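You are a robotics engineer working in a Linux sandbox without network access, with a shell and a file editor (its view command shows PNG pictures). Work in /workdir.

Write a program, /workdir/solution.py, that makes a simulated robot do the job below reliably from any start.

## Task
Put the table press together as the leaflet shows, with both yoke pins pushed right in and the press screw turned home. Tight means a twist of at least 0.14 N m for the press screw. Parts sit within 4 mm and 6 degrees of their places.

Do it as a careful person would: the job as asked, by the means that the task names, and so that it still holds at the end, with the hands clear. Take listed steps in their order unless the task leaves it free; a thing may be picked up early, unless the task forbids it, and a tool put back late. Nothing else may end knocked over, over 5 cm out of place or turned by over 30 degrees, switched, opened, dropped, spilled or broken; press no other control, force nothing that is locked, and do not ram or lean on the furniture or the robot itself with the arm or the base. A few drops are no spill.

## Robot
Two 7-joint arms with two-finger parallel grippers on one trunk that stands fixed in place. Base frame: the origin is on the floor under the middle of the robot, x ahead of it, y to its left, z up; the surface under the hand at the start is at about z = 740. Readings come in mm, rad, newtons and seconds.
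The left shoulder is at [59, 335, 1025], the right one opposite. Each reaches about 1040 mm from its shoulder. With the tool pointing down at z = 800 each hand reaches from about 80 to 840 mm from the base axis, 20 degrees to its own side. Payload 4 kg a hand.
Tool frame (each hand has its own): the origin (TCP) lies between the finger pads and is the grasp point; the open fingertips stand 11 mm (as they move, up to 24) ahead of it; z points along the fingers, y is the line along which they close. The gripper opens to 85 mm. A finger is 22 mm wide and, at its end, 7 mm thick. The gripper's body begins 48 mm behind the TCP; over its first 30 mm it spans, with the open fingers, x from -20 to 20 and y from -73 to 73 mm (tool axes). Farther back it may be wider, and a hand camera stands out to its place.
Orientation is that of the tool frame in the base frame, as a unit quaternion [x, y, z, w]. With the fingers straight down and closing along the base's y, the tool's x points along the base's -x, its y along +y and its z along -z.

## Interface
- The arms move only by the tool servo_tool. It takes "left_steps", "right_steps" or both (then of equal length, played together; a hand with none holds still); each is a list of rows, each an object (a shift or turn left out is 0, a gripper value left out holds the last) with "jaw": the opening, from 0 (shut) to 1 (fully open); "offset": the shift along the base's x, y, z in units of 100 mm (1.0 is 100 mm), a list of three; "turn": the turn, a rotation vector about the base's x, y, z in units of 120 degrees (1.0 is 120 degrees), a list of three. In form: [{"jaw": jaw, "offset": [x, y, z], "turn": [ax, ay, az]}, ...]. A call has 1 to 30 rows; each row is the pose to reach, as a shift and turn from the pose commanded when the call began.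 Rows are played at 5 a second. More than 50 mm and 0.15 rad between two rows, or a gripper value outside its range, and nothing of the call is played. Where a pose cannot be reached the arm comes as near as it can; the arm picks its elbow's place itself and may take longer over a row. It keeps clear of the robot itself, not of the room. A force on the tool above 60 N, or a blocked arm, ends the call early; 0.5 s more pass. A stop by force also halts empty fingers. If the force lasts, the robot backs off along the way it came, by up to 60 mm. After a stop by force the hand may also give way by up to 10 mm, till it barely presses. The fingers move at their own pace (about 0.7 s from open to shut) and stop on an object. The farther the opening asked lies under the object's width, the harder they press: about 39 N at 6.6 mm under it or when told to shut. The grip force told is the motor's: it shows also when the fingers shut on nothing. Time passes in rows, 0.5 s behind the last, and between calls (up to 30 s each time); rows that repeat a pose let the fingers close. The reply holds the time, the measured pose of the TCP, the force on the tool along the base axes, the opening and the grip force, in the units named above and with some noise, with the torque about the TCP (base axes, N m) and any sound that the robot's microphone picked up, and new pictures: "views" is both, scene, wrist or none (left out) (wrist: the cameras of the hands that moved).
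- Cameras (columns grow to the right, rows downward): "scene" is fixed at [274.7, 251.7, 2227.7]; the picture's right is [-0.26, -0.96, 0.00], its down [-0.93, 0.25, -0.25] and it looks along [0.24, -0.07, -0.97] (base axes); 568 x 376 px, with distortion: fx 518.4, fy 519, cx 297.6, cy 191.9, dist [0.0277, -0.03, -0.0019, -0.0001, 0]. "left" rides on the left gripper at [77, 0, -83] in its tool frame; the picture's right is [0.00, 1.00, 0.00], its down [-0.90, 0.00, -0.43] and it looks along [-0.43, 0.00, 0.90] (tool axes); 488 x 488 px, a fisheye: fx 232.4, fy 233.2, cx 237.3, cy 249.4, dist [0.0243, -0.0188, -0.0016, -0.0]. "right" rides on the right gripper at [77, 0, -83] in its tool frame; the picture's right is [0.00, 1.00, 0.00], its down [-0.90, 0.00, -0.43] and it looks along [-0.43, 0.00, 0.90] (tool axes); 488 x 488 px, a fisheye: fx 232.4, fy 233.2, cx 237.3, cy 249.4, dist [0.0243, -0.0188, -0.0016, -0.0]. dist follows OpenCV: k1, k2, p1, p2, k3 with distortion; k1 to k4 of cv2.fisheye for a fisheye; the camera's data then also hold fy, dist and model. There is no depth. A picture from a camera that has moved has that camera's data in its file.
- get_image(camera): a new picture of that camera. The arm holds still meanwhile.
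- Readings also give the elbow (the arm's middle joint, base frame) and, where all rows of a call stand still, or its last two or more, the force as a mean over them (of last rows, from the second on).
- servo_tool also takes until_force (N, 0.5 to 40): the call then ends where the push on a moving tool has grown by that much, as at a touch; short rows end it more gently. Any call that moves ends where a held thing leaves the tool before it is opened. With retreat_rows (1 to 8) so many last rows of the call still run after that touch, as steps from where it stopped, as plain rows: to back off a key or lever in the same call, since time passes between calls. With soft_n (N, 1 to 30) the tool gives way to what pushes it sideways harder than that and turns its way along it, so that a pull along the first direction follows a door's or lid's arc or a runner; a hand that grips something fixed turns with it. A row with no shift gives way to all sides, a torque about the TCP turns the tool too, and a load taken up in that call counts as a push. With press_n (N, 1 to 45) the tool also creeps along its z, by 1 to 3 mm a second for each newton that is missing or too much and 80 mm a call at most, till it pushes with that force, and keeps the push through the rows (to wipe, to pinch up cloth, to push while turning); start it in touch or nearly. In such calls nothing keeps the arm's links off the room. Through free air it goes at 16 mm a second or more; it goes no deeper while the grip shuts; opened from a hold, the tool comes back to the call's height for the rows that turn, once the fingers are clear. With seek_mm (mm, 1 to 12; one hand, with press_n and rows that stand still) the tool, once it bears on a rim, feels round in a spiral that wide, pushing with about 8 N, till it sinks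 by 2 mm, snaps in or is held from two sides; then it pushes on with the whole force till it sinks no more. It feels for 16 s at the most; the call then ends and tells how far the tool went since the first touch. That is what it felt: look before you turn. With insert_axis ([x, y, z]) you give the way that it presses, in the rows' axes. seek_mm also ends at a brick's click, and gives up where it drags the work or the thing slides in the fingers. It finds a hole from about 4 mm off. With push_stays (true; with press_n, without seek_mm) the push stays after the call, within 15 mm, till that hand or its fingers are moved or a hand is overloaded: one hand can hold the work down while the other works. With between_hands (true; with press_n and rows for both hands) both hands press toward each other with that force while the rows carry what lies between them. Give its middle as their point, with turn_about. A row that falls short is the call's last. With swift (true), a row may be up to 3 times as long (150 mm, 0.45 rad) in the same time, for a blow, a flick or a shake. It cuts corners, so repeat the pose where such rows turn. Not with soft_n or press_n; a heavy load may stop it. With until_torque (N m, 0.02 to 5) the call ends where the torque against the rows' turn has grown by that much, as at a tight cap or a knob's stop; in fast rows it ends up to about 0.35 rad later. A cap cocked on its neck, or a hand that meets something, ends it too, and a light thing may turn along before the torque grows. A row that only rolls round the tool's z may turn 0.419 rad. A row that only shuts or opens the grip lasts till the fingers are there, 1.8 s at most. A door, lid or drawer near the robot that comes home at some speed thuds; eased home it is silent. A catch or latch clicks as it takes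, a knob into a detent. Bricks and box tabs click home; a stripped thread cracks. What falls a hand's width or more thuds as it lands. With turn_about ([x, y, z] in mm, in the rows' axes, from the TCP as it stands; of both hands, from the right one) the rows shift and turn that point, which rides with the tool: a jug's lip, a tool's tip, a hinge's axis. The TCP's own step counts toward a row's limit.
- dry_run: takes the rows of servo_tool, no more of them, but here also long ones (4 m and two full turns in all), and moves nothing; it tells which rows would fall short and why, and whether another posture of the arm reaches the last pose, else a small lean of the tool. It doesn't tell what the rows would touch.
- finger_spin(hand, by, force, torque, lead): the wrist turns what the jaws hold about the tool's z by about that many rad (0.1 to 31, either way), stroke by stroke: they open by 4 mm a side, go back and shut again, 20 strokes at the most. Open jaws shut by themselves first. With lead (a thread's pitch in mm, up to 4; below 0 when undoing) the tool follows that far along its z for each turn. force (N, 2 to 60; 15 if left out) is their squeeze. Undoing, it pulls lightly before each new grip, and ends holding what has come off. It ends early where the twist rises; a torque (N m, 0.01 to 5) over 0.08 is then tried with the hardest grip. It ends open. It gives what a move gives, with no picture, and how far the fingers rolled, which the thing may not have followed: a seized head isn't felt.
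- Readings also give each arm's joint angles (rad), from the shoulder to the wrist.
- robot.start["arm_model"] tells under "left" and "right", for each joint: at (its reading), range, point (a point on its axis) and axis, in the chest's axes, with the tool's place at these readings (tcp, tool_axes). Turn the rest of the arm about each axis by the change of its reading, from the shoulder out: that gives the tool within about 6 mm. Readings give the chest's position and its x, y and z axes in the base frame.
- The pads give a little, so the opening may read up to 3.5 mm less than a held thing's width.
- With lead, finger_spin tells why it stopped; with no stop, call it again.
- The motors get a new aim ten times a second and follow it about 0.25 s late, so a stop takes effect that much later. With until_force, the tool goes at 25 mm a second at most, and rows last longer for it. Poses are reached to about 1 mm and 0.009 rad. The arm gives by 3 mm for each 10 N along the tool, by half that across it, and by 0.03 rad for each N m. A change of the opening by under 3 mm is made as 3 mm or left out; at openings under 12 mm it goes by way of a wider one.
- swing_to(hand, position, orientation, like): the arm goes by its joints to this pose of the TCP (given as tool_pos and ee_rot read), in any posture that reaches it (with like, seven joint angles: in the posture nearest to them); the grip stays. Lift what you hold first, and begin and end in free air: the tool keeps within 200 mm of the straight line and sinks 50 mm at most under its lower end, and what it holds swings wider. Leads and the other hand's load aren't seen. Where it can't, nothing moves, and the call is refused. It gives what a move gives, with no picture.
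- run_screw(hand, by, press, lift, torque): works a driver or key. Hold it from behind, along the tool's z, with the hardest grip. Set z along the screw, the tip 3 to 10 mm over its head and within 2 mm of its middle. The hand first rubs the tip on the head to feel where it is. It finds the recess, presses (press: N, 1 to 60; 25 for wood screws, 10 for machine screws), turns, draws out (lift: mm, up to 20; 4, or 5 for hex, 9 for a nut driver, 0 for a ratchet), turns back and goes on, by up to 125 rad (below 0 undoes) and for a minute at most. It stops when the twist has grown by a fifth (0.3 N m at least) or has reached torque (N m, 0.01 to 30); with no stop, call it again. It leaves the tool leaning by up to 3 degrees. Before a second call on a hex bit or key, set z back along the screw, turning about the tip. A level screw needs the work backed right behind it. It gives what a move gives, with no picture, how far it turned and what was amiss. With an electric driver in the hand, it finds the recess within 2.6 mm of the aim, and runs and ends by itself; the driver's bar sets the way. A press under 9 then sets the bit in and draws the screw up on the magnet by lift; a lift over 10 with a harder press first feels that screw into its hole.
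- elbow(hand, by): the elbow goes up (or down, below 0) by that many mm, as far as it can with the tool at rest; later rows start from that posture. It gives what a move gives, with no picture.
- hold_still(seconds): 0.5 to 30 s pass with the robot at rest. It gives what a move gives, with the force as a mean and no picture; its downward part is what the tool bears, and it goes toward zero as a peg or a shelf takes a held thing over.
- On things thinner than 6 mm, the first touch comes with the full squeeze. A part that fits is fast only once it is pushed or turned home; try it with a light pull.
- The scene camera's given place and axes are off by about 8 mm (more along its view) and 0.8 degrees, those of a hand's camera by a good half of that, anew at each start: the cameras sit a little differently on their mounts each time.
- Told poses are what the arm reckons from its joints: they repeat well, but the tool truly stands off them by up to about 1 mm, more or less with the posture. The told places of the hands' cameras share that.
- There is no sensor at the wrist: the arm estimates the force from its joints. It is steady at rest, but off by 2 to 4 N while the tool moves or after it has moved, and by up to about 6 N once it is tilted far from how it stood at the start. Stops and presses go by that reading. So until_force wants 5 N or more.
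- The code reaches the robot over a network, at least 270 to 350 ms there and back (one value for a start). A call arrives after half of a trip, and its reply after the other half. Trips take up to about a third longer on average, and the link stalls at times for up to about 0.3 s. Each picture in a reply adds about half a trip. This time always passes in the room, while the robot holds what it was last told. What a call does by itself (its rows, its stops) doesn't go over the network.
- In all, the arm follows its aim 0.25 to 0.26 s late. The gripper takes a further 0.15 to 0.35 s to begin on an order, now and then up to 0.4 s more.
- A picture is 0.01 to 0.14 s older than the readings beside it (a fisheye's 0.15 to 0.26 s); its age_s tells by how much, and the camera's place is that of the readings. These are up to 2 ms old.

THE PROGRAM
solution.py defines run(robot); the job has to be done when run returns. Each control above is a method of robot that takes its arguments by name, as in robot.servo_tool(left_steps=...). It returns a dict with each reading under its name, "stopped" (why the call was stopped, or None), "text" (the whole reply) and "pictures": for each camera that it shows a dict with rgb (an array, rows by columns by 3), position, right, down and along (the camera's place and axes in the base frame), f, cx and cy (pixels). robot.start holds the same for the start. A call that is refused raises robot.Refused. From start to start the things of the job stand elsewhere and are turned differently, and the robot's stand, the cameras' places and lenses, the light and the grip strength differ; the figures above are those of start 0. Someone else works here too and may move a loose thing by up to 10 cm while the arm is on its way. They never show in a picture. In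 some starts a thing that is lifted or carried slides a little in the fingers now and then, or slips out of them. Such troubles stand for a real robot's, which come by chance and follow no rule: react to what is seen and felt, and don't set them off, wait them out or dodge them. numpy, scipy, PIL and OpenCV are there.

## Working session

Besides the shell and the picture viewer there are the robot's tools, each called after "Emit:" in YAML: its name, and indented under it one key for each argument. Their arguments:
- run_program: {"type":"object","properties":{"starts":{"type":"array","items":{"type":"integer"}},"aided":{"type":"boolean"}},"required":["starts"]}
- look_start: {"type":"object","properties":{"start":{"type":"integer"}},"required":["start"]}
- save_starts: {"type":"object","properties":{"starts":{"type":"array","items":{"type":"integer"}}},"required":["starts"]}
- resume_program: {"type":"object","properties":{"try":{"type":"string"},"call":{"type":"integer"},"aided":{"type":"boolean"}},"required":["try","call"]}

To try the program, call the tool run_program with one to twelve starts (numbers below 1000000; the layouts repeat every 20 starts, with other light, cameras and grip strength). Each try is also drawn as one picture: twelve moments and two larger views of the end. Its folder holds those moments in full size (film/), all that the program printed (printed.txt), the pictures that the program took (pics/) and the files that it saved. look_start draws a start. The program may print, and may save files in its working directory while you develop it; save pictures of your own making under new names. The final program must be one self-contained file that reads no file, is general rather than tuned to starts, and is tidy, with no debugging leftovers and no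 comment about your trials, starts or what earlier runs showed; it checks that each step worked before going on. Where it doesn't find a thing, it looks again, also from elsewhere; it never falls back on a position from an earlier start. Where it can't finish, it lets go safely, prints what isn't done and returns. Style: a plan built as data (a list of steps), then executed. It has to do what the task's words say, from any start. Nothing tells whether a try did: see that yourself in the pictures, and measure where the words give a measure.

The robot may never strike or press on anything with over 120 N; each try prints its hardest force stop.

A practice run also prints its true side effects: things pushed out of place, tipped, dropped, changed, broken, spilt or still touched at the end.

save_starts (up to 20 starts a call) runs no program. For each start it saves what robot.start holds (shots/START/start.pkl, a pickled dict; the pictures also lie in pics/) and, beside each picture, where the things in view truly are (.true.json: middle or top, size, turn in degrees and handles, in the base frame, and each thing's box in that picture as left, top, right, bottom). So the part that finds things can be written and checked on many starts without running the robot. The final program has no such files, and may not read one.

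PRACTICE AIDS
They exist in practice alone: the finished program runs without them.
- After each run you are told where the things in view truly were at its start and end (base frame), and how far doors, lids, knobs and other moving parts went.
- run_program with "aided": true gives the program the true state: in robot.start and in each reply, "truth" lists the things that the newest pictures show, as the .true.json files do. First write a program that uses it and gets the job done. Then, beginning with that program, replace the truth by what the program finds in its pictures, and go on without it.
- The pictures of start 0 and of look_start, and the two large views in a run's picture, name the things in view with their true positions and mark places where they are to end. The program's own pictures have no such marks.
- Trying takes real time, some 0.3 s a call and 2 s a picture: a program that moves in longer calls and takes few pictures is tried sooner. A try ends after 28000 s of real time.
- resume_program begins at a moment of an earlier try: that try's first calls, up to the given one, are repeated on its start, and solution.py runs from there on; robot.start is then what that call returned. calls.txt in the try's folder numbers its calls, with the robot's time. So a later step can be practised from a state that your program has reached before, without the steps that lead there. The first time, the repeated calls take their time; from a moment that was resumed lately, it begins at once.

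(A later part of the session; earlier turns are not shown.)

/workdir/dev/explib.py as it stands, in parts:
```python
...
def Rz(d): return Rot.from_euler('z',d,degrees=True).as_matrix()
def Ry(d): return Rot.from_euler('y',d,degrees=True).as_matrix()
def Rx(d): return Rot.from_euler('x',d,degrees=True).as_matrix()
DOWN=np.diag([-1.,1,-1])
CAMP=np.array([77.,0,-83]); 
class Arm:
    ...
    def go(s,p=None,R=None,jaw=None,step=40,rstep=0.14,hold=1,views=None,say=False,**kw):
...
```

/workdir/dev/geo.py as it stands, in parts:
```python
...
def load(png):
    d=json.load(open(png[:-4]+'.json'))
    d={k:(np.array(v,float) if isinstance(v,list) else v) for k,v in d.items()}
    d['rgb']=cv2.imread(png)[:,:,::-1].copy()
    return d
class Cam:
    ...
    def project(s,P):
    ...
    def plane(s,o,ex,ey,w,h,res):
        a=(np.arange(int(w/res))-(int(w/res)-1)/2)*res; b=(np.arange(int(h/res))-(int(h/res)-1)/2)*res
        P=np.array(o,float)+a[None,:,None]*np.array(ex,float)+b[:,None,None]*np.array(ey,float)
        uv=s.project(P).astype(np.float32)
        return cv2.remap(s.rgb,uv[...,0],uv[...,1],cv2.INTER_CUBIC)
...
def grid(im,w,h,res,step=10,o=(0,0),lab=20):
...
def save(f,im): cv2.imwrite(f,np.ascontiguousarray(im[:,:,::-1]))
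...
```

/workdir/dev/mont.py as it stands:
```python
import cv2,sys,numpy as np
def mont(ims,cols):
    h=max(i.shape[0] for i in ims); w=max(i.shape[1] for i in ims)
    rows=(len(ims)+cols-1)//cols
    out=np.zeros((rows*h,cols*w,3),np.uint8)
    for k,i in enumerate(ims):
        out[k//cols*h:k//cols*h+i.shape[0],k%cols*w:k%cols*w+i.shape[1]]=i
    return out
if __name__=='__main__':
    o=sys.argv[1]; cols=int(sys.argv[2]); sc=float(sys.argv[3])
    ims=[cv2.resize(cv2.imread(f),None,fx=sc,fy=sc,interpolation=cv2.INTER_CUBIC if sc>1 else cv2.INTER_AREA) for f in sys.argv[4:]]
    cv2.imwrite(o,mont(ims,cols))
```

```bash
cd /workdir; cat >> dev/explib.py <<'E'
import pickle
LOG=[]
def shot(a,name):
    o=a.r.get_image(camera=a.h); LOG.append(dict(name=name,hand=a.h,pic=o['pictures'][a.h],p=a.p,R=a.R,q=a.q,w=a.w)); pickle.dump(LOG,open('log.pkl','wb')); return o
def aim(a,target,dist,yaw,pitch,roll=0,name='',off=0):
    R=Rz(yaw)@Rx(roll)@Ry(-pitch)@DOWN
    al=R@Ry(off)@np.array([-0.43,0,0.9]); al/=np.linalg.norm(al)
    cam=np.array(target)-al*dist
    a.go(cam-R@CAMP,R,hold=3); return shot(a,name)
E
cat > /tmp/main.py <<'E'
def run(robot):
    L=Arm(robot,'left'); R=Arm(robot,'right')
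    B=[437,55,808] if abs(L.p[0]-497.8)<1 else [445,79,808]
    R.go([350,-380,1100])
    V=[(260,0,0,0),(190,0,-10,0),(190,0,15,0),(200,-45,0,0),(200,-90,0,0),(200,-90,-10,15),(260,-90,0,0),(200,-135,0,0),(200,-180,0,0),(200,-180,-15,0),(200,-90,-20,-15),(200,0,0,0)]
    for d,y,p,r in V: aim(L,B,d,y,p,r,'base',off=-8)
    L.go([350,400,1100],DOWN)
    for d,y,p,r in V: aim(R,B,d,y,p,r,'base',off=-8)
    print(robot.dry_run(right_steps=[dict(offset=[5,0,0])])['text'])
    print(robot.dry_run(right_steps=[dict(offset=[.5,0,0]),dict(turn=[0,0,.5])]))
    print(robot.dry_run(right_steps=[dict(offset=[.5,0,0]),dict(turn=[0,0,-.5])]))
E
cat dev/explib.py /tmp/main.py > solution.py
```

```text
(no output)
```

Emit:
run_program:
  starts: [2,17]

```text
start 2: the program ran to its end; ended at 80 s after 53 calls; force stops 0; side effects: none; picture: runs/004_start2/film.png
truly, at the start (base frame, mm): oak stave middle [405.0, 286.0, 796.0], turned -104.0 degrees; oak stave middle [446.0, 276.0, 796.0], turned -104.0 degrees; oak stave middle [487.0, 266.0, 796.0], turned -104.0 degrees; oak stave middle [528.0, 256.0, 796.0], turned -104.0 degrees; oak stave middle [568.0, 246.0, 796.0], turned -104.0 degrees; oak stave middle [609.0, 236.0, 796.0], turned -104.0 degrees; oak stave middle [371.0, -157.0, 796.0], turned -82.0 degrees; oak stave middle [413.0, -152.0, 796.0], turned -82.0 degrees; oak stave middle [454.0, -146.0, 796.0], turned -82.0 degrees; oak stave middle [496.0, -140.0, 796.0], turned -82.0 degrees; oak stave middle [537.0, -135.0, 796.0], turned -82.0 degrees; oak stave middle [579.0, -129.0, 796.0], turned -82.0 degrees; yoke pin middle [401.0, -228.0, 758.0], turned -90.0 degrees; yoke pin middle [401.0, -272.0, 758.0], turned -90.0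 degrees; top hoop middle [385.0, 471.0, 749.0], turned -102.0 degrees; pressing plate middle [612.0, 472.0, 787.0], turned 132.0 degrees
truly, at the end (base frame, mm): oak stave middle [405.0, 286.0, 796.0], turned -104.0 degrees; oak stave middle [446.0, 276.0, 796.0], turned -104.0 degrees; oak stave middle [487.0, 266.0, 796.0], turned -104.0 degrees; oak stave middle [528.0, 256.0, 796.0], turned -104.0 degrees; oak stave middle [568.0, 246.0, 796.0], turned -104.0 degrees; oak stave middle [609.0, 236.0, 796.0], turned -104.0 degrees; oak stave middle [371.0, -157.0, 796.0], turned -82.0 degrees; oak stave middle [413.0, -152.0, 796.0], turned -82.0 degrees; oak stave middle [454.0, -146.0, 796.0], turned -82.0 degrees; oak stave middle [496.0, -140.0, 796.0], turned -82.0 degrees; oak stave middle [537.0, -135.0, 796.0], turned -82.0 degrees; oak stave middle [579.0, -129.0, 796.0], turned -82.0 degrees; yoke pin middle [401.0, -228.0, 758.0], turned -90.0 degrees; yoke pin middle [401.0, -272.0, 758.0], turned -90.0 degrees; top hoop middle [385.0, 471.0, 749.0], turned -102.0 degrees; pressing plate middle [612.0, 472.0, 787.0], turned 132.0 degrees
!! left stopped None err 67.5 43.4 want [460.7  78.7 891.7] at [437.5 119.8 940. ] [-0.119  1.407 -2.086  1.695  1.319  2.049  3.061]
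!! left stopped None err 86.8 87.9 want [470.5  55.  891.7] at [436.7 119.5 938.9] [-0.119  1.408 -2.084  1.7    1.319  2.047  3.065]
!! left stopped None err 77.5 88.9 want [447.7  55.  897.5] at [435.6 119.4 938.9] [-0.119  1.407 -2.084  1.702  1.318  2.047  3.063]
!! left stopped None err 76.2 23.9 want [460.3  57.8 895. ] at [435.1 116.2 937.1] [-0.103  1.403 -2.068  1.689  1.318  2.053  3.06 ]
right hand would fall short: row 1 (row 1: joint 4 at its end (1 is at the shoulder); short by 241.0 mm and 0.0 rad; no clear posture reaches the last pose from here)
{'stopped': None, 'text': 'every row is in reach', 'every row is in reach': '', 'pictures': {}}
{'stopped': None, 'text': 'every row is in reach', 'every row is in reach': '', 'pictures': {}}

start 17: the program ran to its end; ended at 78 s after 53 calls; force stops 0; side effects: none; picture: runs/004_start17/film.png
truly, at the start (base frame, mm): oak stave middle [342.0, 271.0, 796.0], turned -95.0 degrees; oak stave middle [384.0, 267.0, 796.0], turned -95.0 degrees; oak stave middle [425.0, 264.0, 796.0], turned -95.0 degrees; oak stave middle [467.0, 261.0, 796.0], turned -95.0 degrees; oak stave middle [509.0, 257.0, 796.0], turned -95.0 degrees; oak stave middle [551.0, 254.0, 796.0], turned -95.0 degrees; oak stave middle [323.0, -141.0, 796.0], turned -90.0 degrees; oak stave middle [365.0, -141.0, 796.0], turned -90.0 degrees; oak stave middle [407.0, -141.0, 796.0], turned -90.0 degrees; oak stave middle [449.0, -141.0, 796.0], turned -90.0 degrees; oak stave middle [491.0, -140.0, 796.0], turned -90.0 degrees; oak stave middle [533.0, -140.0, 796.0], turned -90.0 degrees; yoke pin middle [421.0, -224.0, 758.0], turned -100.0 degrees; yoke pin middle [414.0, -268.0, 758.0], turned -100.0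 degrees; top hoop middle [399.0, 478.0, 749.0], turned -179.0 degrees; pressing plate middle [579.0, 476.0, 787.0], turned -2.0 degrees
truly, at the end (base frame, mm): oak stave middle [342.0, 271.0, 796.0], turned -95.0 degrees; oak stave middle [384.0, 267.0, 796.0], turned -95.0 degrees; oak stave middle [425.0, 264.0, 796.0], turned -95.0 degrees; oak stave middle [467.0, 261.0, 796.0], turned -95.0 degrees; oak stave middle [509.0, 257.0, 796.0], turned -95.0 degrees; oak stave middle [551.0, 254.0, 796.0], turned -95.0 degrees; oak stave middle [323.0, -141.0, 796.0], turned -90.0 degrees; oak stave middle [365.0, -141.0, 796.0], turned -90.0 degrees; oak stave middle [407.0, -141.0, 796.0], turned -90.0 degrees; oak stave middle [449.0, -141.0, 796.0], turned -90.0 degrees; oak stave middle [491.0, -140.0, 796.0], turned -90.0 degrees; oak stave middle [533.0, -140.0, 796.0], turned -90.0 degrees; yoke pin middle [421.0, -224.0, 758.0], turned -100.0 degrees; yoke pin middle [414.0, -268.0, 758.0], turned -100.0 degrees; top hoop middle [399.0, 478.0, 749.0], turned -179.0 degrees; pressing plate middle [579.0, 476.0, 787.0], turned -2.0 degrees
!! left stopped None err 3.2 0.7 want [445.  145.6 941.7] at [443.5 143.3 940.1] [-0.18   1.403 -2.087  1.719  1.312  2.047  3.065]
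!! left stopped None err 67.1 45.2 want [468.7 102.7 891.7] at [442.5 143.1 938.4] [-0.176  1.401 -2.08   1.724  1.312  2.047  3.058]
!! left stopped None err 87.3 89.6 want [478.5  79.  891.7] at [441.6 142.8 938.5] [-0.175  1.403 -2.082  1.728  1.311  2.047  3.063]
!! left stopped None err 76.4 90.0 want [455.7  79.  897.5] at [441.1 142.  938.2] [-0.173  1.4   -2.08   1.733  1.314  2.047  3.065]
!! left stopped None err 75.5 24.0 want [468.3  81.8 895. ] at [440.6 139.1 935.7] [-0.157  1.401 -2.066  1.712  1.309  2.051  3.065]
right hand would fall short: row 1 (row 1: joint 4 at its end (1 is at the shoulder); short by 265.0 mm and 0.0 rad; no clear posture reaches the last pose from here)
{'stopped': None, 'text': 'every row is in reach', 'every row is in reach': '', 'pictures': {}}
{'stopped': None, 'text': 'every row is in reach', 'every row is in reach': '', 'pictures': {}}
```

```bash
cd /workdir; ls runs/004_start2; cat > dev/kin.py <<'E'
import numpy as np
from scipy.spatial.transform import Rotation as Rot
def turn(axis,a):
    x,y,z=axis; K=np.array([[0,-z,y],[z,0,-x],[-y,x,0]]); return np.eye(3)+np.sin(a)*K+(1-np.cos(a))*K@K
class Chain:
    def __init__(s,start,hand):
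        m=start['arm_model'][hand]; C=np.array(start['chest axes']).T; o=np.array(start['chest position'])
        s.at=np.array(m['at']); s.lo,s.hi=np.array(m['range']).T
        s.pt=np.array(m['point'])@C.T+o; s.ax=np.array(m['axis'])@C.T; s.ax/=np.linalg.norm(s.ax,axis=1)[:,None]
        s.tcp=C@m['tcp']+o; s.R=C@np.array(m['tool_axes']).T
    def fk(s,q):
        R=np.eye(3); t=np.zeros(3); P=[];A=[]
        for i in range(7):
            P.append(R@s.pt[i]+t); A.append(R@s.ax[i])
            r=turn(s.ax[i],q[i]-s.at[i]); t=t+R@(s.pt[i]-r@s.pt[i]); R=R@r
        return R@s.tcp+t,R@s.R,np.array(P),np.array(A)
E
python3 - <<'E'
import sys; sys.path.insert(0,'dev')
from kin import *
import pickle
np.set_printoptions(suppress=True,precision=2,linewidth=200)
S=pickle.load(open('shots/2/start.pkl','rb'))
K={h:Chain(S,h) for h in ('left','right')}
for e in pickle.load(open('runs/004_start2/log.pkl','rb')):
    p,R,P,A=K[e['hand']].fk(e['q'])
    sh,el,wr=P[1],P[3],P[5]; u=(wr-sh)/np.linalg.norm(wr-sh); v=el-sh; v-=u*(v@u); up=np.array([0,0,1.])-u*u[2]; up/=np.linalg.norm(up)
    sw=np.degrees(np.arctan2(np.cross(up,v)@u,up@v))
    print(e['hand'],e['p'],e['q'],(p-e['p']).round(1),'yaw',np.degrees(np.arctan2(-e['R'][1,0],-e['R'][0,0])).round(),'swivel',sw.round(),el.round())
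print(K['left'].fk(np.zeros(7))[2]); print(K['left'].fk(np.zeros(7))[3]); print(K['left'].fk(np.zeros(7))[:2])
print(K['right'].fk(np.zeros(7))[2]); print(K['right'].fk(np.zeros(7))[3]); print(K['right'].fk(np.zeros(7))[:2])
E
```

```text
calls.txt
film
film.png
log.pkl
pics
printed.txt
solution.py
left [370.1  55.4 941.4] [ 0.06  0.56 -1.    1.75  0.52  1.12  1.92] [ 0.9 -0.1  0.6] yaw 0.0 swivel -30.0 [ 277.  325. 1385.]
left [422.7  54.8 886.7] [ 0.07  0.81 -0.93  1.54  0.53  1.23  2.06] [0.7 0.  0.5] yaw 0.0 swivel -38.0 [ 362.  318. 1318.]
left [390.7  55.6 873.6] [ 0.29  0.53 -0.76  2.    0.87  0.78  1.55] [ 0.5 -0.4  0.3] yaw -0.0 swivel -22.0 [ 264.  277. 1389.]
left [413.2  79.2 891.4] [-0.07  0.78 -1.15  1.76  0.79  1.14  2.59] [-0.4  0.6 -0.4] yaw -45.0 swivel -44.0 [ 351.  361. 1327.]
left [436.8  88.5 891.5] [-0.12  1.34 -1.84  1.72  1.3   1.79  3.06] [-0.4 -0.2  0.2] yaw -90.0 swivel -94.0 [ 464.  393. 1125.]
left [414.3  74.  893.8] [ 0.07  1.17 -1.64  1.84  1.35  1.78  2.79] [ 0.3 -0.2 -0.2] yaw -87.0 swivel -78.0 [ 445.  315. 1194.]
left [437.2 121.4 941.3] [-0.15  1.35 -2.02  1.7   1.28  1.98  3.06] [ 0.4  0.3 -0.1] yaw -90.0 swivel -103.0 [ 463.  407. 1121.]
left [437.5 119.8 940. ] [-0.12  1.41 -2.09  1.7   1.32  2.05  3.06] [-0.1 -0.5  0.1] yaw -92.0 swivel -108.0 [ 470.  394. 1099.]
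left [436.7 119.5 938.9] [-0.12  1.41 -2.08  1.7   1.32  2.05  3.06] [-0.2 -0.3 -0. ] yaw -92.0 swivel -108.0 [ 470.  394. 1098.]
left [435.6 119.4 938.9] [-0.12  1.41 -2.08  1.7   1.32  2.05  3.06] [ 0.4 -0.   0.2] yaw -92.0 swivel -108.0 [ 470.  394. 1099.]
left [435.1 116.2 937.1] [-0.1   1.4  -2.07  1.69  1.32  2.05  3.06] [0.6 0.6 0.1] yaw -92.0 swivel -107.0 [ 470.  387. 1101.]
left [403.6  54.5 891.2] [-0.07  1.14 -1.61  1.74  1.14  1.54  1.47] [ 0.1  0.2 -0.1] yaw 0.0 swivel -76.0 [ 439.  367. 1205.]
right [370.1  55.2 941.5] [ 0.36  0.73 -0.97  1.48  0.61  1.26  1.75] [-0.7  0.7  0. ] yaw -0.0 swivel 37.0 [ 321. -242. 1343.]
right [422.9  54.8 887.4] [ 0.31  0.95 -0.94  1.26  0.58  1.35  1.94] [-0.3  0.4 -0.7] yaw 0.0 swivel 44.0 [ 385. -234. 1274.]
right [390.6  55.  873.6] [ 0.51  0.7  -0.77  1.72  0.9   0.96  1.45] [-0.1  0.3  0.2] yaw -0.0 swivel 28.0 [ 297. -206. 1349.]
right [412.9  78.7 892. ] [ 0.47  0.8  -0.73  1.37  0.54  1.17  1.1 ] [-0.4  0.2 -0. ] yaw -45.0 swivel 31.0 [ 329. -199. 1321.]
right [437.3  87.8 892.2] [ 0.57  0.79 -0.52  1.28  0.4   1.17  0.46] [-0.3  0.9  0.5] yaw -90.0 swivel 23.0 [ 314. -174. 1322.]
right [414.4  73.2 893.5] [ 0.61  0.56 -0.43  1.75  0.57  0.65  0.22] [ 0.3 -0.3 -0.1] yaw -87.0 swivel 14.0 [ 244. -209. 1383.]
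right [437.1 121.4 941.9] [ 0.71  0.77 -0.34  1.09  0.24  1.32  0.54] [0.2 0.1 0.5] yaw -90.0 swivel 16.0 [ 285. -144. 1328.]
right [460.6  78.4 891.6] [ 0.71  0.76 -0.15  1.25  0.11  1.15 -0.09] [-0.4  0.  -0. ] yaw -135.0 swivel 7.0 [ 282. -145. 1331.]
right [470.7  54.9 891.9] [ 0.77  0.73  0.04  1.3  -0.03  1.12 -0.73] [0.4 0.  0.6] yaw 180.0 swivel -1.0 [ 264. -139. 1339.]
right [447.7  55.  898. ] [ 1.    0.59  0.17  1.59  0.15  0.81 -0.97] [-0.1  0.3 -0.3] yaw 180.0 swivel -5.0 [ 191. -135. 1374.]
right [460.6  58.  895. ] [ 0.19  0.84 -0.67  1.35  0.06  1.05  0.83] [ 0.1 -0.2 -0.3] yaw -95.0 swivel 29.0 [ 368. -279. 1307.]
right [404.   55.5 892.3] [ 0.37  0.8  -0.86  1.47  0.63  1.17  1.81] [-0.5  0.1 -0. ] yaw 0.0 swivel 35.0 [ 341. -229. 1322.]
[[  60.1   330.    896.4 ]
 [  60.11  335.39 1024.8 ]
 [  60.14  341.71 1235.19]
 [  60.15  335.31 1445.55]
 [  60.16  328.96 1653.97]
 [  60.13  328.83 1759.88]
 [  60.15  328.58 1927.38]]
[[ 0.  0. -1.]
 [-0.  1.  0.]
 [ 0.  0.  1.]
 [-0.  1. -0.]
 [ 0. -0.  1.]
 [-0.  1. -0.]
 [ 0. -0.  1.]]
(array([  60.2 ,  328.61, 2069.38]), array([[-1.,  0.,  0.],
       [-0., -1., -0.],
       [ 0., -0.,  1.]]))
[[  60.1  -330.    896.4 ]
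 [  60.1  -335.38 1024.8 ]
 [  60.1  -341.8  1235.14]
 [  60.17 -335.45 1445.53]
 [  60.14 -329.1  1653.94]
 [  60.07 -328.85 1759.84]
 [  60.07 -328.68 1927.34]]
[[ 0.  0.  1.]
 [-0.  1.  0.]
 [ 0. -0. -1.]
 [-0.  1.  0.]
 [ 0.  0. -1.]
 [-0.  1. -0.]
 [ 0. -0. -1.]]
(array([  60.06, -328.71, 2069.34]), array([[-1.,  0., -0.],
       [-0., -1.,  0.],
       [-0.,  0.,  1.]]))
```

View /workdir/runs/004_start2/film.png

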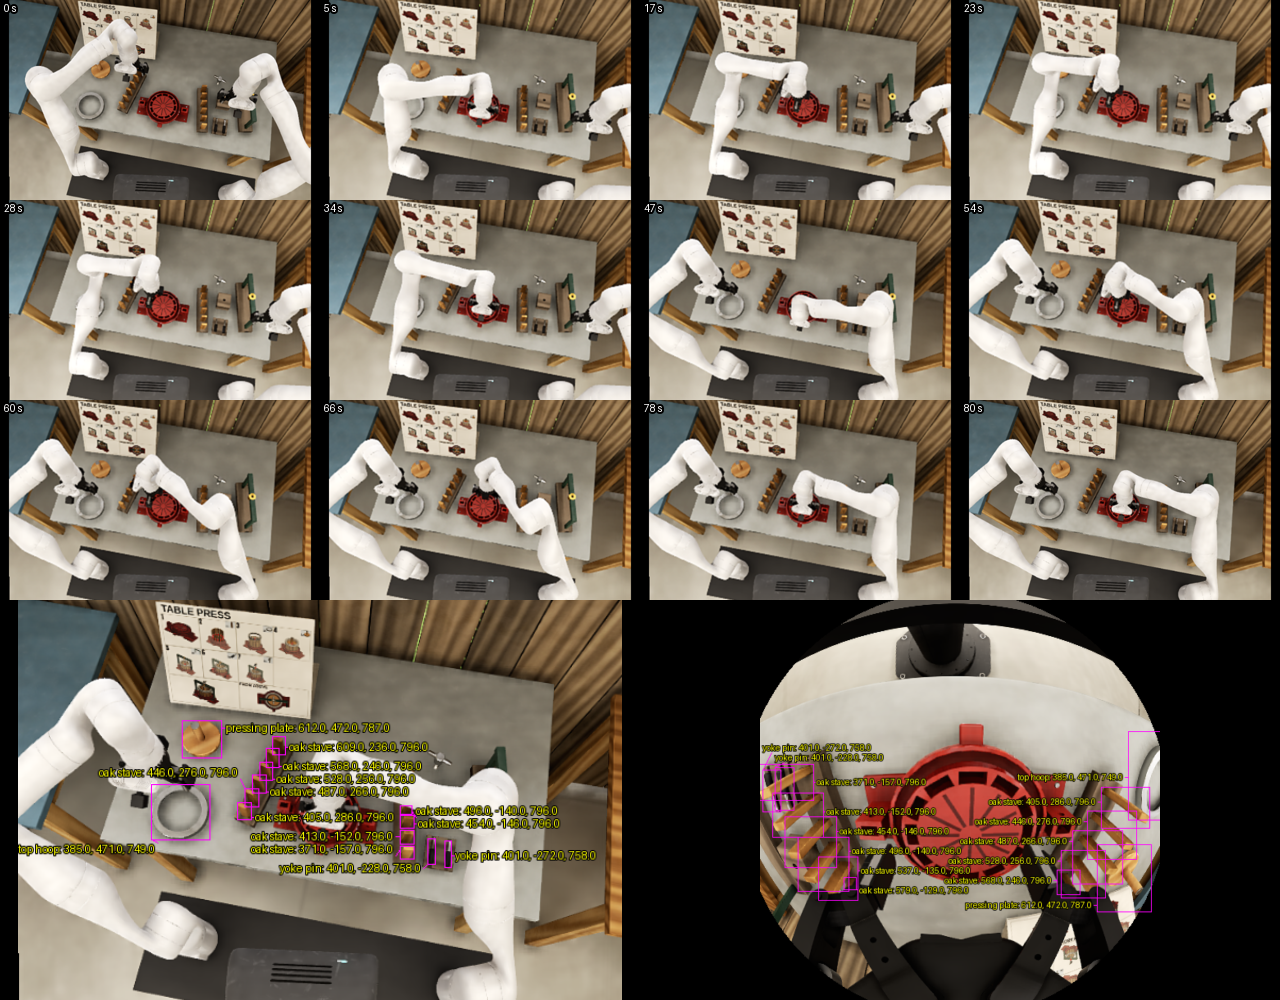

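```bash
cd /workdir; cat > dev/fit0.py <<'E'
import sys; sys.path.insert(0,'/workdir/dev')
from geo import *
from scipy.spatial.transform import Rotation as Rot
from scipy.optimize import least_squares
from scipy.ndimage import map_coordinates
import copy
np.set_printoptions(suppress=True,precision=2,linewidth=200)
def Rz(a): c,s=np.cos(a),np.sin(a); return np.array([[c,-s,0],[s,c,0],[0,0,1]])
def seg(a,b,n,side,trim=1.5):
    a=np.array(a,float);b=np.array(b,float);L=np.linalg.norm(b-a);t=(b-a)/L
    u=np.linspace(trim/L,1-trim/L,n)[:,None]
    return np.hstack([a+u*(b-a),np.tile(t,(n,1)),np.tile(side,(n,1))])
def rot(E,a): R=Rz(a); return np.hstack([E[:,0:3]@R.T,E[:,3:6]@R.T,E[:,6:9]@R.T])
def arc(r,z,angs,sgn):
    c,s=np.cos(angs),np.sin(angs);o=0*c
    return np.stack([r*c,r*s,o+z,-s,c,o,sgn*c,sgn*s,o],1)
G0=dict(z=808,ro=70.4,hw=13.5,ri=58.3,g0=12,g1=54,gw=1.9,sy=117,sz=805,sa=6.5,sb=10.5,oa=12.7,ob=16.7,rim=76)
def base_model(g):
    z=g['z']; E=[]
    one=np.vstack([seg([g['ro'],-g['hw'],z],[g['ro'],g['hw'],z],6,[1,0,0],2.5)]+
      [seg([58,s*g['hw'],z],[g['ro'],s*g['hw'],z],3,[0,s,0],2.5) for s in (1,-1)]+
      [arc(g['ri'],z,np.linspace(-.17,.17,5),-1)]+
      [seg([g['g0'],s*g['gw'],z],[g['g1'],s*g['gw'],z],4,[0,s,0],5) for s in (1,-1)]+
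      [seg([g['g1'],-1,z],[g['g1'],1,z],1,[1,0,0],1),seg([g['g0'],-1,z],[g['g0'],1,z],1,[-1,0,0],1),arc(g['rim'],z,np.linspace(-.17,.17,3),-1)])
    E=[rot(one,k*np.pi/6) for k in range(12)]
    z=g['sz'];y=g['sy'];a=g['sa'];b=g['sb']
    one=np.vstack([seg([s*a,y-b,z],[s*a,y+b,z],5,[s,0,0],2.5) for s in (1,-1)]+[seg([-a,y+s*b,z],[a,y+s*b,z],3,[0,s,0],2.5) for s in (1,-1)])
    E+=[one,rot(one,np.pi)]
    return np.vstack(E)
def mounted(e,m):
    c=copy.copy(e['cam']); c.p=c.p+e['R']@m[:3]; c.R=e['R']@Rot.from_rotvec(np.radians(m[3:])).as_matrix()@e['R'].T@c.R; return c
def free(e,c,X):
    o=(c.p-e['p'])@e['R']; q=(X-e['p'])@e['R']; d=q-o; ok=np.ones(len(X),bool); w=e['w']/2
    for x in (14,0,-14):
        t=(x-o[0])/np.minimum(d[:,0],-1e-6); y=np.abs(o[1]+t*d[:,1]); z=o[2]+t*d[:,2]
        ok&=~((t<1)&(((z<15)&(y>w-3)&(y<w+16+np.maximum(0,5-z)))|(z<-40)|((z<-22)&(y>w-16))))
    uv=c.project(X); return ok&(np.hypot(*(uv-243.5).T)<238)
def measure(img,c,E,w):
    uv=c.project(E[:,:3]); t=c.project(E[:,:3]+.2*E[:,3:6])-uv; t/=np.linalg.norm(t,axis=1)[:,None]
    n=np.stack([-t[:,1],t[:,0]],1); sg=np.sign(((c.project(E[:,:3]+.2*E[:,6:9])-uv)*n).sum(1)); n*=sg[:,None]
    s=np.arange(-w-1,w+1.01,.25); prof=0
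    for k in (-1,0,1):
        p=uv[:,None]+s[None,:,None]*n[:,None]+k*t[:,None]
        prof=prof+map_coordinates(img,[p[...,1],p[...,0]],order=3,mode='nearest',prefilter=False)/3
    g=prof[:,6:]-prof[:,:-6]; s=s[3:-3]
    i=np.clip(g.argmax(1),1,len(s)-2); r=np.arange(len(i)); a,b,d=g[r,i-1],g[r,i],g[r,i+1]
    off=s[i]+.25*np.clip((a-d)/(2*(a-2*b+d)-1e-9),-1,1)
    return uv+off[:,None]*n,n,(b>6)&(b>=a)&(b>=d)
def place(E,b): E=rot(E,np.radians(b[2])); E[:,:2]+=b[:2]; return E
def solve(log,b0,keys,g=None,ws=(6,4,2.5,1.5,1.5),show=None,lin=1):
    g=dict(g or G0)
    for e in log: e['cam']=Cam(e['pic']); e['img']=(255*(e['pic']['rgb'][...,0]/255.)**lin).astype(float)
    x=np.r_[b0,np.zeros(12),[g[k] for k in keys]]
    def un(x): gg=dict(g); gg.update(zip(keys,x[15:])); return place(base_model(gg),x[:3]),{'left':x[3:9],'right':x[9:15]}
    for it,w in enumerate(ws):
        E,M=un(x); obs=[]
        for e in log:
            c=mounted(e,M[e['hand']]); uv,n,ok=measure(e['img'],c,E,w); ok&=free(e,c,E[:,:3]); obs.append((uv[ok],n[ok],ok))
        x0=x.copy()
        def res(x,sep=False):
            E,M=un(x); r=[((mounted(e,M[e['hand']]).project(E[ok,:3])-uv)*n).sum(1) for e,(uv,n,ok) in zip(log,obs)]
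            return r if sep else np.concatenate(r+[x[3:15]*.01,(x[15:]-x0[15:])*(100 if it<2 else 0.01)])
        x=least_squares(res,x,loss='soft_l1',f_scale=.3,x_scale='jac').x
    r=res(x,True); print('base',x[:3],'L',x[3:9],'R',x[9:15]); print({k:round(float(v),2) for k,v in zip(keys,x[15:])}); print('med',np.array([np.median(abs(a)) for a in r]))
    E,M=un(x); dd=[]
    for e,(uv,n,ok) in zip(log,obs):
        c=mounted(e,M[e['hand']])
        def r1(d):
            P=(E[ok,:3]-[x[0],x[1],0])@Rz(np.radians(d[3])).T+[x[0],x[1],0]+d[:3]; return ((c.project(P)-uv)*n).sum(1)
        s=least_squares(r1,np.zeros(4),loss='soft_l1',f_scale=.3); dd.append(np.r_[s.x,np.median(abs(s.fun))])
    if show: print(np.array(dd))
    return x,M
if __name__=='__main__':
    for s,b in ((2,[437,55,0]),(17,[445,79,0])):
        log=pickle.load(open(f'runs/004_start{s}/log.pkl','rb'))
        c=Cam(log[0]['pic']); save(f'v/t{s}.png',grid(c.plane([b[0],b[1],808],[1,0,0],[0,1,0],300,300,.4),300,300,.4))
E
python3 dev/fit0.py; python3 dev/mont.py v/a.png 2 1 v/t2.png v/t17.png
```

```text
(no output)
```

View /workdir/v/a.png

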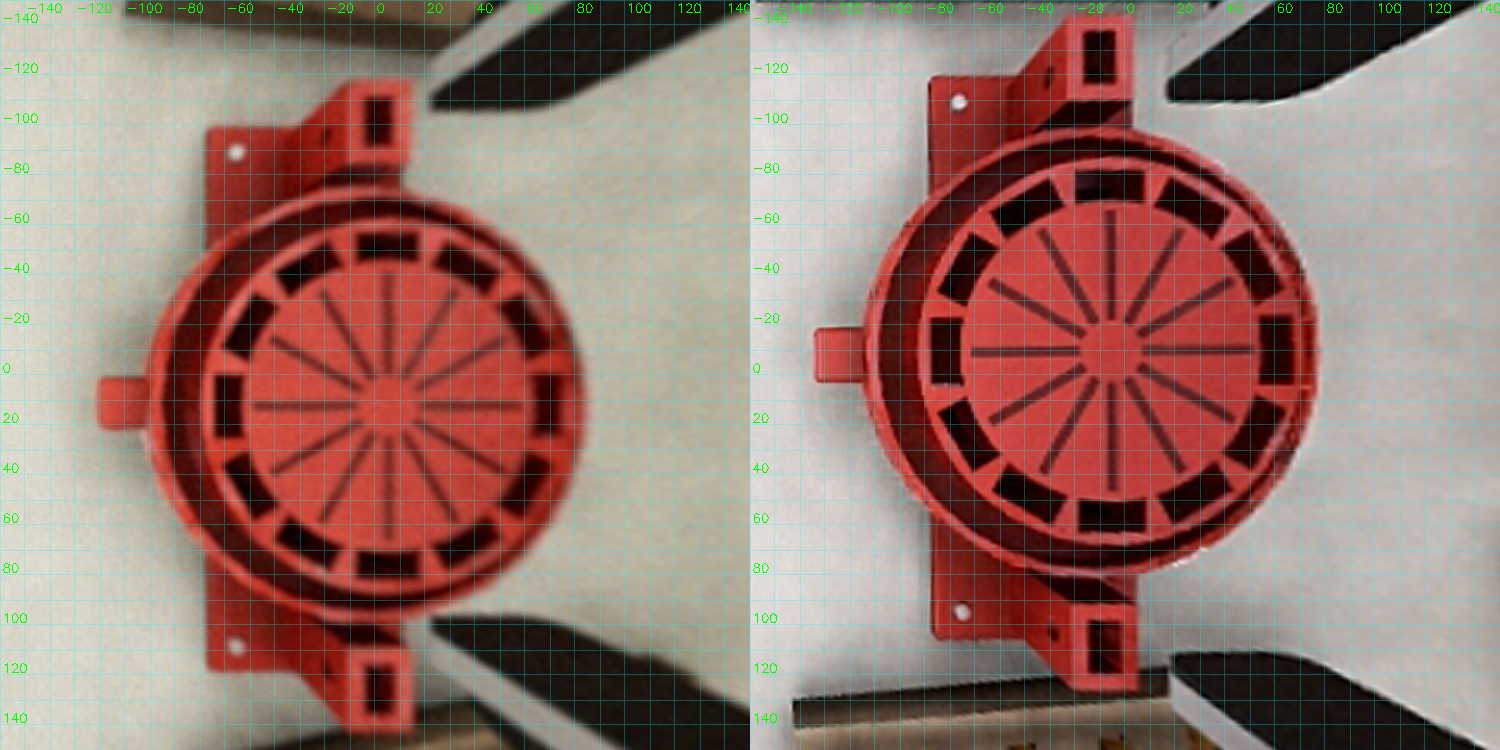

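```bash
cd /workdir; cat > dev/fit1.py <<'E'
from fit0 import *
def coarse(c,b):
    im=c.plane([b[0],b[1],808],[1,0,0],[0,1,0],240,240,1.)[...,0].astype(np.float32); best=(-1,)
    y,x=np.mgrid[-76:77,-76:77]
    for a in range(-14,15,2):
        ph=(np.arctan2(y,x)-np.radians(a)+np.pi/12)%(np.pi/6)-np.pi/12; r=np.hypot(x,y); u,v=r*np.cos(ph),r*np.sin(ph)
        T=np.where((r>58.3)&(u<70.4)&(abs(v)<13.5),0,1.)-.4*((r>12)&(r<54)&(abs(v)<2)); T=np.where(r<76,T-T[r<76].mean(),0).astype(np.float32)
        m=cv2.matchTemplate(im,T,cv2.TM_CCOEFF_NORMED); j,i=np.unravel_index(m.argmax(),m.shape)
        best=max(best,(m.max(),b[0]+i+76-119.5,b[1]+j+76-119.5,a))
    return best
def track(e,b,g):
    E=place(base_model(g),np.array(b,float)); m=np.zeros(6)
    for w in (4,2.5,1.5,1.5):
        c=mounted(e,m); uv,n,ok=measure(e['img'],c,E,w); ok&=free(e,c,E[:,:3])
        m=least_squares(lambda m:np.r_[((mounted(e,m).project(E[ok,:3])-uv[ok])*n[ok]).sum(1),m*.02],m,loss='soft_l1',f_scale=.3).x
    return uv[ok],n[ok],ok
def prep(log,b,lin=1,g=G0):
    bs=[]
    for e in log:
        e['cam']=Cam(e['pic']); e['img']=(255*(e['pic']['rgb'][...,0]/255.)**lin).astype(float)
        r=coarse(e['cam'],b); e['obs']=track(e,r[1:],g); bs.append(r[1:])
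    return np.median(bs,0)
def bundle(log,b0,keys,g=G0,show=False):
    x=np.r_[b0,np.zeros(12),[g[k] for k in keys]]
    def un(x): gg=dict(g); gg.update(zip(keys,x[15:])); return place(base_model(gg),x[:3]),{'left':x[3:9],'right':x[9:15]}
    def res(x,sep=False):
        E,M=un(x); r=[((mounted(e,M[e['hand']]).project(E[e['obs'][2],:3])-e['obs'][0])*e['obs'][1]).sum(1) for e in log]
        return r if sep else np.concatenate(r+[x[3:15]*.01])
    x=least_squares(res,x,loss='soft_l1',f_scale=.3,x_scale='jac').x
    r=res(x,True); print('base',x[:3],'L',x[3:9],'R',x[9:15]); print({k:round(float(v),2) for k,v in zip(keys,x[15:])}); print('med',np.array([np.median(abs(a)) for a in r]))
    E,M=un(x); dd=[]
    for e in log:
        uv,n,ok=e['obs']; c=mounted(e,M[e['hand']])
        def r1(d):
            P=(E[ok,:3]-[x[0],x[1],808])@Rot.from_rotvec(np.radians(d[3:])).as_matrix().T+[x[0],x[1],808]+d[:3]; return ((c.project(P)-uv)*n).sum(1)
        s=least_squares(r1,np.zeros(6),loss='soft_l1',f_scale=.3); dd.append(np.r_[s.x,np.median(abs(s.fun)),ok.sum()])
    if show: print(np.array(dd))
    return x,M
if __name__=='__main__':
  for lin in (1,2.2):
    for s,b in ((2,[443,67,0]),(17,[440,70,0])):
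        log=pickle.load(open(f'runs/004_start{s}/log.pkl','rb'))
        b=prep(log,b,lin); bundle(log,b,list(G0),show=lin==1)
E
time python3 dev/fit1.py
```

```text
base [440.57  70.27  -0.02] L [ 1.39  2.64  2.01 -0.04  0.02 -0.02] R [ 4.5  -1.77  1.43  0.06 -0.64  0.28]
{'z': 806.92, 'ro': 69.08, 'hw': 12.88, 'ri': 57.95, 'g0': 12.02, 'g1': 53.64, 'gw': 1.96, 'sy': 115.42, 'sz': 801.89, 'sa': 6.2, 'sb': 10.17, 'oa': 530.47, 'ob': 521.47, 'rim': 74.36}
med [0.31 0.16 0.32 0.18 0.41 0.23 0.21 0.22 0.23 0.2  0.19 0.3  0.15 0.16 0.15 0.25 0.2  0.16 0.11 0.14 0.21 0.27 0.16 0.21]
[[ -0.8   -0.13   0.34   0.02   0.24  -0.07   0.2  361.  ]
 [ -0.26   0.09   0.33  -0.     0.21  -0.02   0.13 359.  ]
 [ -0.58  -0.24   0.14   0.03   0.03  -0.09   0.15 345.  ]
 [ -0.15  -0.09   0.26   0.16   0.15  -0.     0.13 369.  ]
 [  0.22  -0.41   0.26   0.15  -0.    -0.01   0.14 382.  ]
 [ -0.13  -0.28   0.13   0.14   0.21  -0.05   0.14 381.  ]
 [  0.1    0.11   0.1    0.22  -0.05  -0.01   0.2  391.  ]
 [  0.15   0.04   0.26   0.23  -0.     0.01   0.2  390.  ]
 [  0.06  -0.26   0.12   0.26   0.01   0.     0.18 390.  ]
 [ -0.08  -0.02   0.36   0.23   0.08  -0.05   0.18 391.  ]
 [ -0.06   0.05   0.35   0.26   0.02   0.01   0.18 392.  ]
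 [ -0.55   0.03   0.16   0.04   0.15  -0.02   0.12 356.  ]
 [ -0.04   0.1    0.38   0.01   0.07   0.02   0.09 376.  ]
 [  0.08   0.01   0.14  -0.02  -0.07   0.04   0.14 352.  ]
 [  0.24  -0.03  -0.13   0.04  -0.15  -0.01   0.15 343.  ]
 [  0.26   0.14   0.16   0.02  -0.02   0.02   0.13 368.  ]
 [  0.22  -0.07  -0.23   0.03   0.07   0.     0.14 383.  ]
 [  0.09   0.11  -0.16   0.02   0.11  -0.04   0.13 388.  ]
 [ -0.06   0.06  -0.14   0.02   0.     0.03   0.1  391.  ]
 [ -0.13   0.03  -0.18   0.06   0.06  -0.     0.14 378.  ]
 [ -0.01   0.23  -0.04   0.09   0.09   0.04   0.14 369.  ]
 [  0.25   0.25  -0.21   0.02   0.2    0.05   0.14 366.  ]
 [ -0.15  -0.05  -0.07  -0.07   0.02   0.08   0.13 361.  ]
 [ -0.04   0.23   0.14   0.04  -0.03   0.01   0.13 359.  ]]
base [439.22  70.45  -0.08] L [-4.99  0.39 10.55  0.32 -0.11 -0.21] R [ 3.34  4.97  2.25  0.55  0.12 -0.15]
{'z': 806.49, 'ro': 69.57, 'hw': 13.12, 'ri': 57.98, 'g0': 11.98, 'g1': 53.97, 'gw': 2.01, 'sy': 116.0, 'sz': 801.48, 'sa': 6.44, 'sb': 10.48, 'oa': 4741.13, 'ob': 1695.75, 'rim': 74.52}
med [0.57 0.23 0.36 0.2  0.32 0.32 0.14 0.12 0.12 0.13 0.17 0.28 0.16 0.27 0.25 0.11 0.12 0.24 0.16 0.19 0.16 0.12 0.22 0.16]
[[  0.2   -0.95  -0.13  -0.14  -0.01  -0.07   0.11 377.  ]
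 [  0.05  -0.23   0.2   -0.13  -0.16  -0.07   0.13 377.  ]
 [  0.13  -0.45  -0.26  -0.06  -0.1   -0.1    0.14 358.  ]
 [  0.23   0.01  -0.    -0.21   0.01  -0.09   0.1  363.  ]
 [  0.42   0.19  -0.1   -0.09   0.17  -0.06   0.12 383.  ]
 [  0.48   0.19  -0.04   0.03   0.29  -0.08   0.12 362.  ]
 [  0.17   0.05  -0.02   0.04   0.05  -0.1    0.1  389.  ]
 [  0.11   0.     0.09  -0.12   0.19  -0.09   0.09 389.  ]
 [  0.16   0.04   0.08  -0.05   0.12  -0.07   0.09 390.  ]
 [  0.03   0.1   -0.07  -0.     0.19  -0.11   0.1  391.  ]
 [  0.27   0.08   0.16  -0.08   0.22  -0.1    0.1  391.  ]
 [  0.23  -0.32  -0.14  -0.07  -0.12  -0.02   0.12 381.  ]
 [  0.02   0.22   0.13   0.09   0.08   0.04   0.1  373.  ]
 [ -0.19   0.33   0.17   0.18  -0.02   0.1    0.1  367.  ]
 [ -0.34   0.28   0.05   0.14   0.04   0.08   0.11 348.  ]
 [ -0.09   0.04   0.18   0.14  -0.     0.09   0.1  351.  ]
 [ -0.07   0.07  -0.03   0.1   -0.05   0.04   0.1  371.  ]
 [ -0.26   0.1   -0.15   0.13   0.01   0.07   0.1  344.  ]
 [ -0.25   0.03  -0.2    0.17  -0.01   0.01   0.11 388.  ]
 [ -0.23  -0.01   0.11   0.03  -0.07   0.06   0.08 371.  ]
 [ -0.31  -0.12  -0.12   0.04  -0.06   0.03   0.08 356.  ]
 [ -0.16  -0.01  -0.14  -0.01   0.07   0.06   0.09 355.  ]
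 [ -0.25  -0.07   0.18  -0.    -0.11   0.04   0.09 368.  ]
 [ -0.06   0.15  -0.01   0.12  -0.     0.08   0.11 376.  ]]
base [440.55  70.28  -0.02] L [ 1.29  2.69  1.99 -0.03  0.05 -0.02] R [ 4.44 -1.73  1.35  0.07 -0.61  0.28]
{'z': 806.92, 'ro': 69.57, 'hw': 13.4, 'ri': 57.4, 'g0': 11.82, 'g1': 53.79, 'gw': 2.17, 'sy': 115.43, 'sz': 801.93, 'sa': 6.72, 'sb': 10.7, 'oa': 1633.38, 'ob': 656.56, 'rim': 74.04}
med [0.33 0.14 0.32 0.15 0.4  0.24 0.15 0.14 0.18 0.14 0.12 0.3  0.14 0.15 0.17 0.25 0.18 0.16 0.11 0.11 0.2  0.27 0.14 0.2 ]
base [439.21  70.46  -0.12] L [-5.1   0.39 10.52  0.3  -0.08 -0.18] R [ 3.23  4.98  2.25  0.53  0.14 -0.12]
{'z': 806.53, 'ro': 69.92, 'hw': 13.5, 'ri': 57.55, 'g0': 11.81, 'g1': 54.08, 'gw': 2.19, 'sy': 115.96, 'sz': 801.47, 'sa': 6.8, 'sb': 10.81, 'oa': 129.17, 'ob': -398.2, 'rim': 74.25}
med [0.58 0.24 0.38 0.17 0.33 0.32 0.14 0.13 0.13 0.13 0.17 0.27 0.15 0.27 0.29 0.12 0.12 0.22 0.19 0.19 0.16 0.13 0.21 0.15]
real	0m14.450s
user	0m18.570s
sys	0m0.263s
```

```bash
cd /workdir; python3 - <<'E'
import sys; sys.path.insert(0,'dev')
from fit0 import *
S=pickle.load(open('shots/2/start.pkl','rb'))
e=dict(cam=Cam(S['pictures']['right']),R=Rot.from_quat(S['right_ee_rot']).as_matrix())
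c=mounted(e,np.array([4.5,-1.77,1.43,0.06,-0.64,0.28]))
ims=[grid(c.plane([500,-230,z],[0,1,0],[1,0,0],520,440,.6),520,440,.6,o=(-230,500),step=20,lab=40) for z in (752,930)]
save('v/a.png',np.hstack(ims))
E
```

```text
(no output)
```

View /workdir/v/a.png

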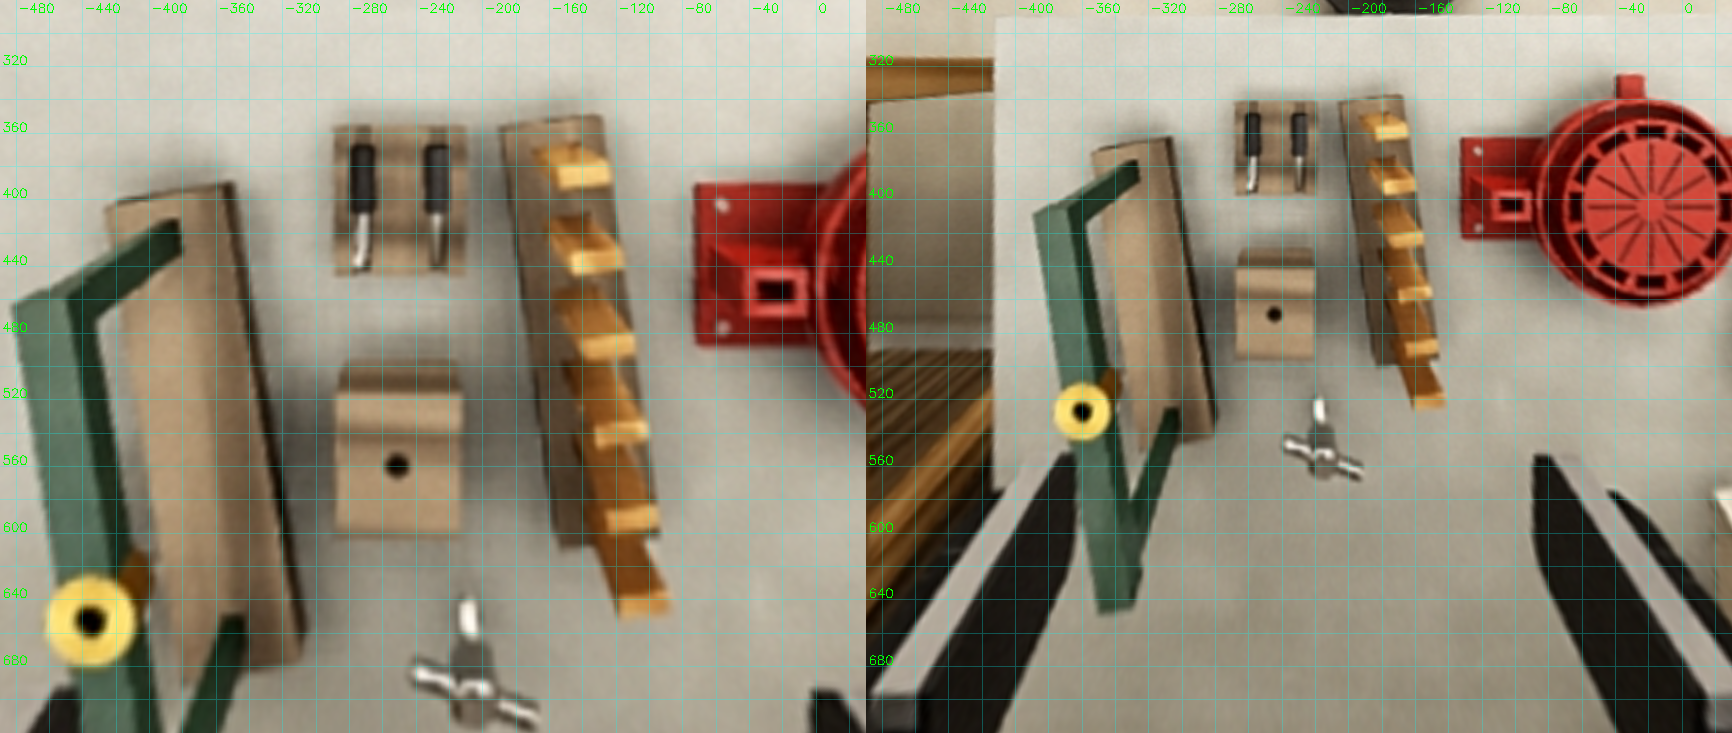

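```bash
cd /workdir; cat > /tmp/main.py <<'E'
def run(robot):
    L=Arm(robot,'left'); R=Arm(robot,'right')
    R.go([450,-200,1050])
    S=[685,-208,752]
    for d,y,p,r in [(200,0,0,0),(160,0,0,0),(170,0,25,0),(170,-45,0,0),(170,-90,0,0),(170,-90,0,-25),(170,-90,15,0),(170,-135,0,0),(170,-180,-20,0)]: aim(R,S,d,y,p,r,'screw',off=-5)
    R.go([600,-230,1000],Rz(-90)@DOWN); R.go([500,-230,1000],DOWN)
    for d,y,p,r in [(170,0,0,0),(170,0,-20,0),(170,-90,-20,0)]: aim(R,[545,-250,800],d,y,p,r,'block',off=-5)
    R.go([450,-250,1000],DOWN)
    for d,y,p,r in [(170,0,0,0),(160,0,-25,0),(160,0,25,0)]: aim(R,[401,-250,758],d,y,p,r,'pins',off=-5)
    R.go([450,-250,1050],DOWN)
    for d,y,p,r in [(220,0,0,0),(170,8,0,0),(170,-82,0,0),(170,-82,30,0),(170,-172,0,0),(200,-82,-20,0)]: aim(R,[527,-370,930],d,y,p,r,'yoke',off=-5)
    R.go([520,-250,1050],Rz(-82)@DOWN)
    aim(R,[527,-370,850],300,-82,20,0,'yoke side',off=0)
    aim(R,[527,-370,850],270,-82,35,0,'yoke side',off=0)
    for d,y,p,r in [(200,0,0,0),(200,0,-20,0),(200,90,0,0),(200,180,0,0),(180,0,35,0)]: aim(L,[385,471,755],d,y,p,r,'hoop',off=-5)
    L.go([450,471,1000],DOWN)
    for d,y,p,r in [(200,0,0,0),(200,0,-15,0),(200,90,0,0),(200,0,35,0)]: aim(L,[612,472,800],d,y,p,r,'plate',off=-5)
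    L.go([450,300,1000],DOWN)
    for d,y,p,r in [(200,0,0,0),(200,76,0,0),(150,76,0,0),(150,76,20,0)]: aim(L,[487,266,846],d,y,p,r,'rack',off=-5)
E
cat dev/explib.py /tmp/main.py > solution.py
```

```text
(no output)
```

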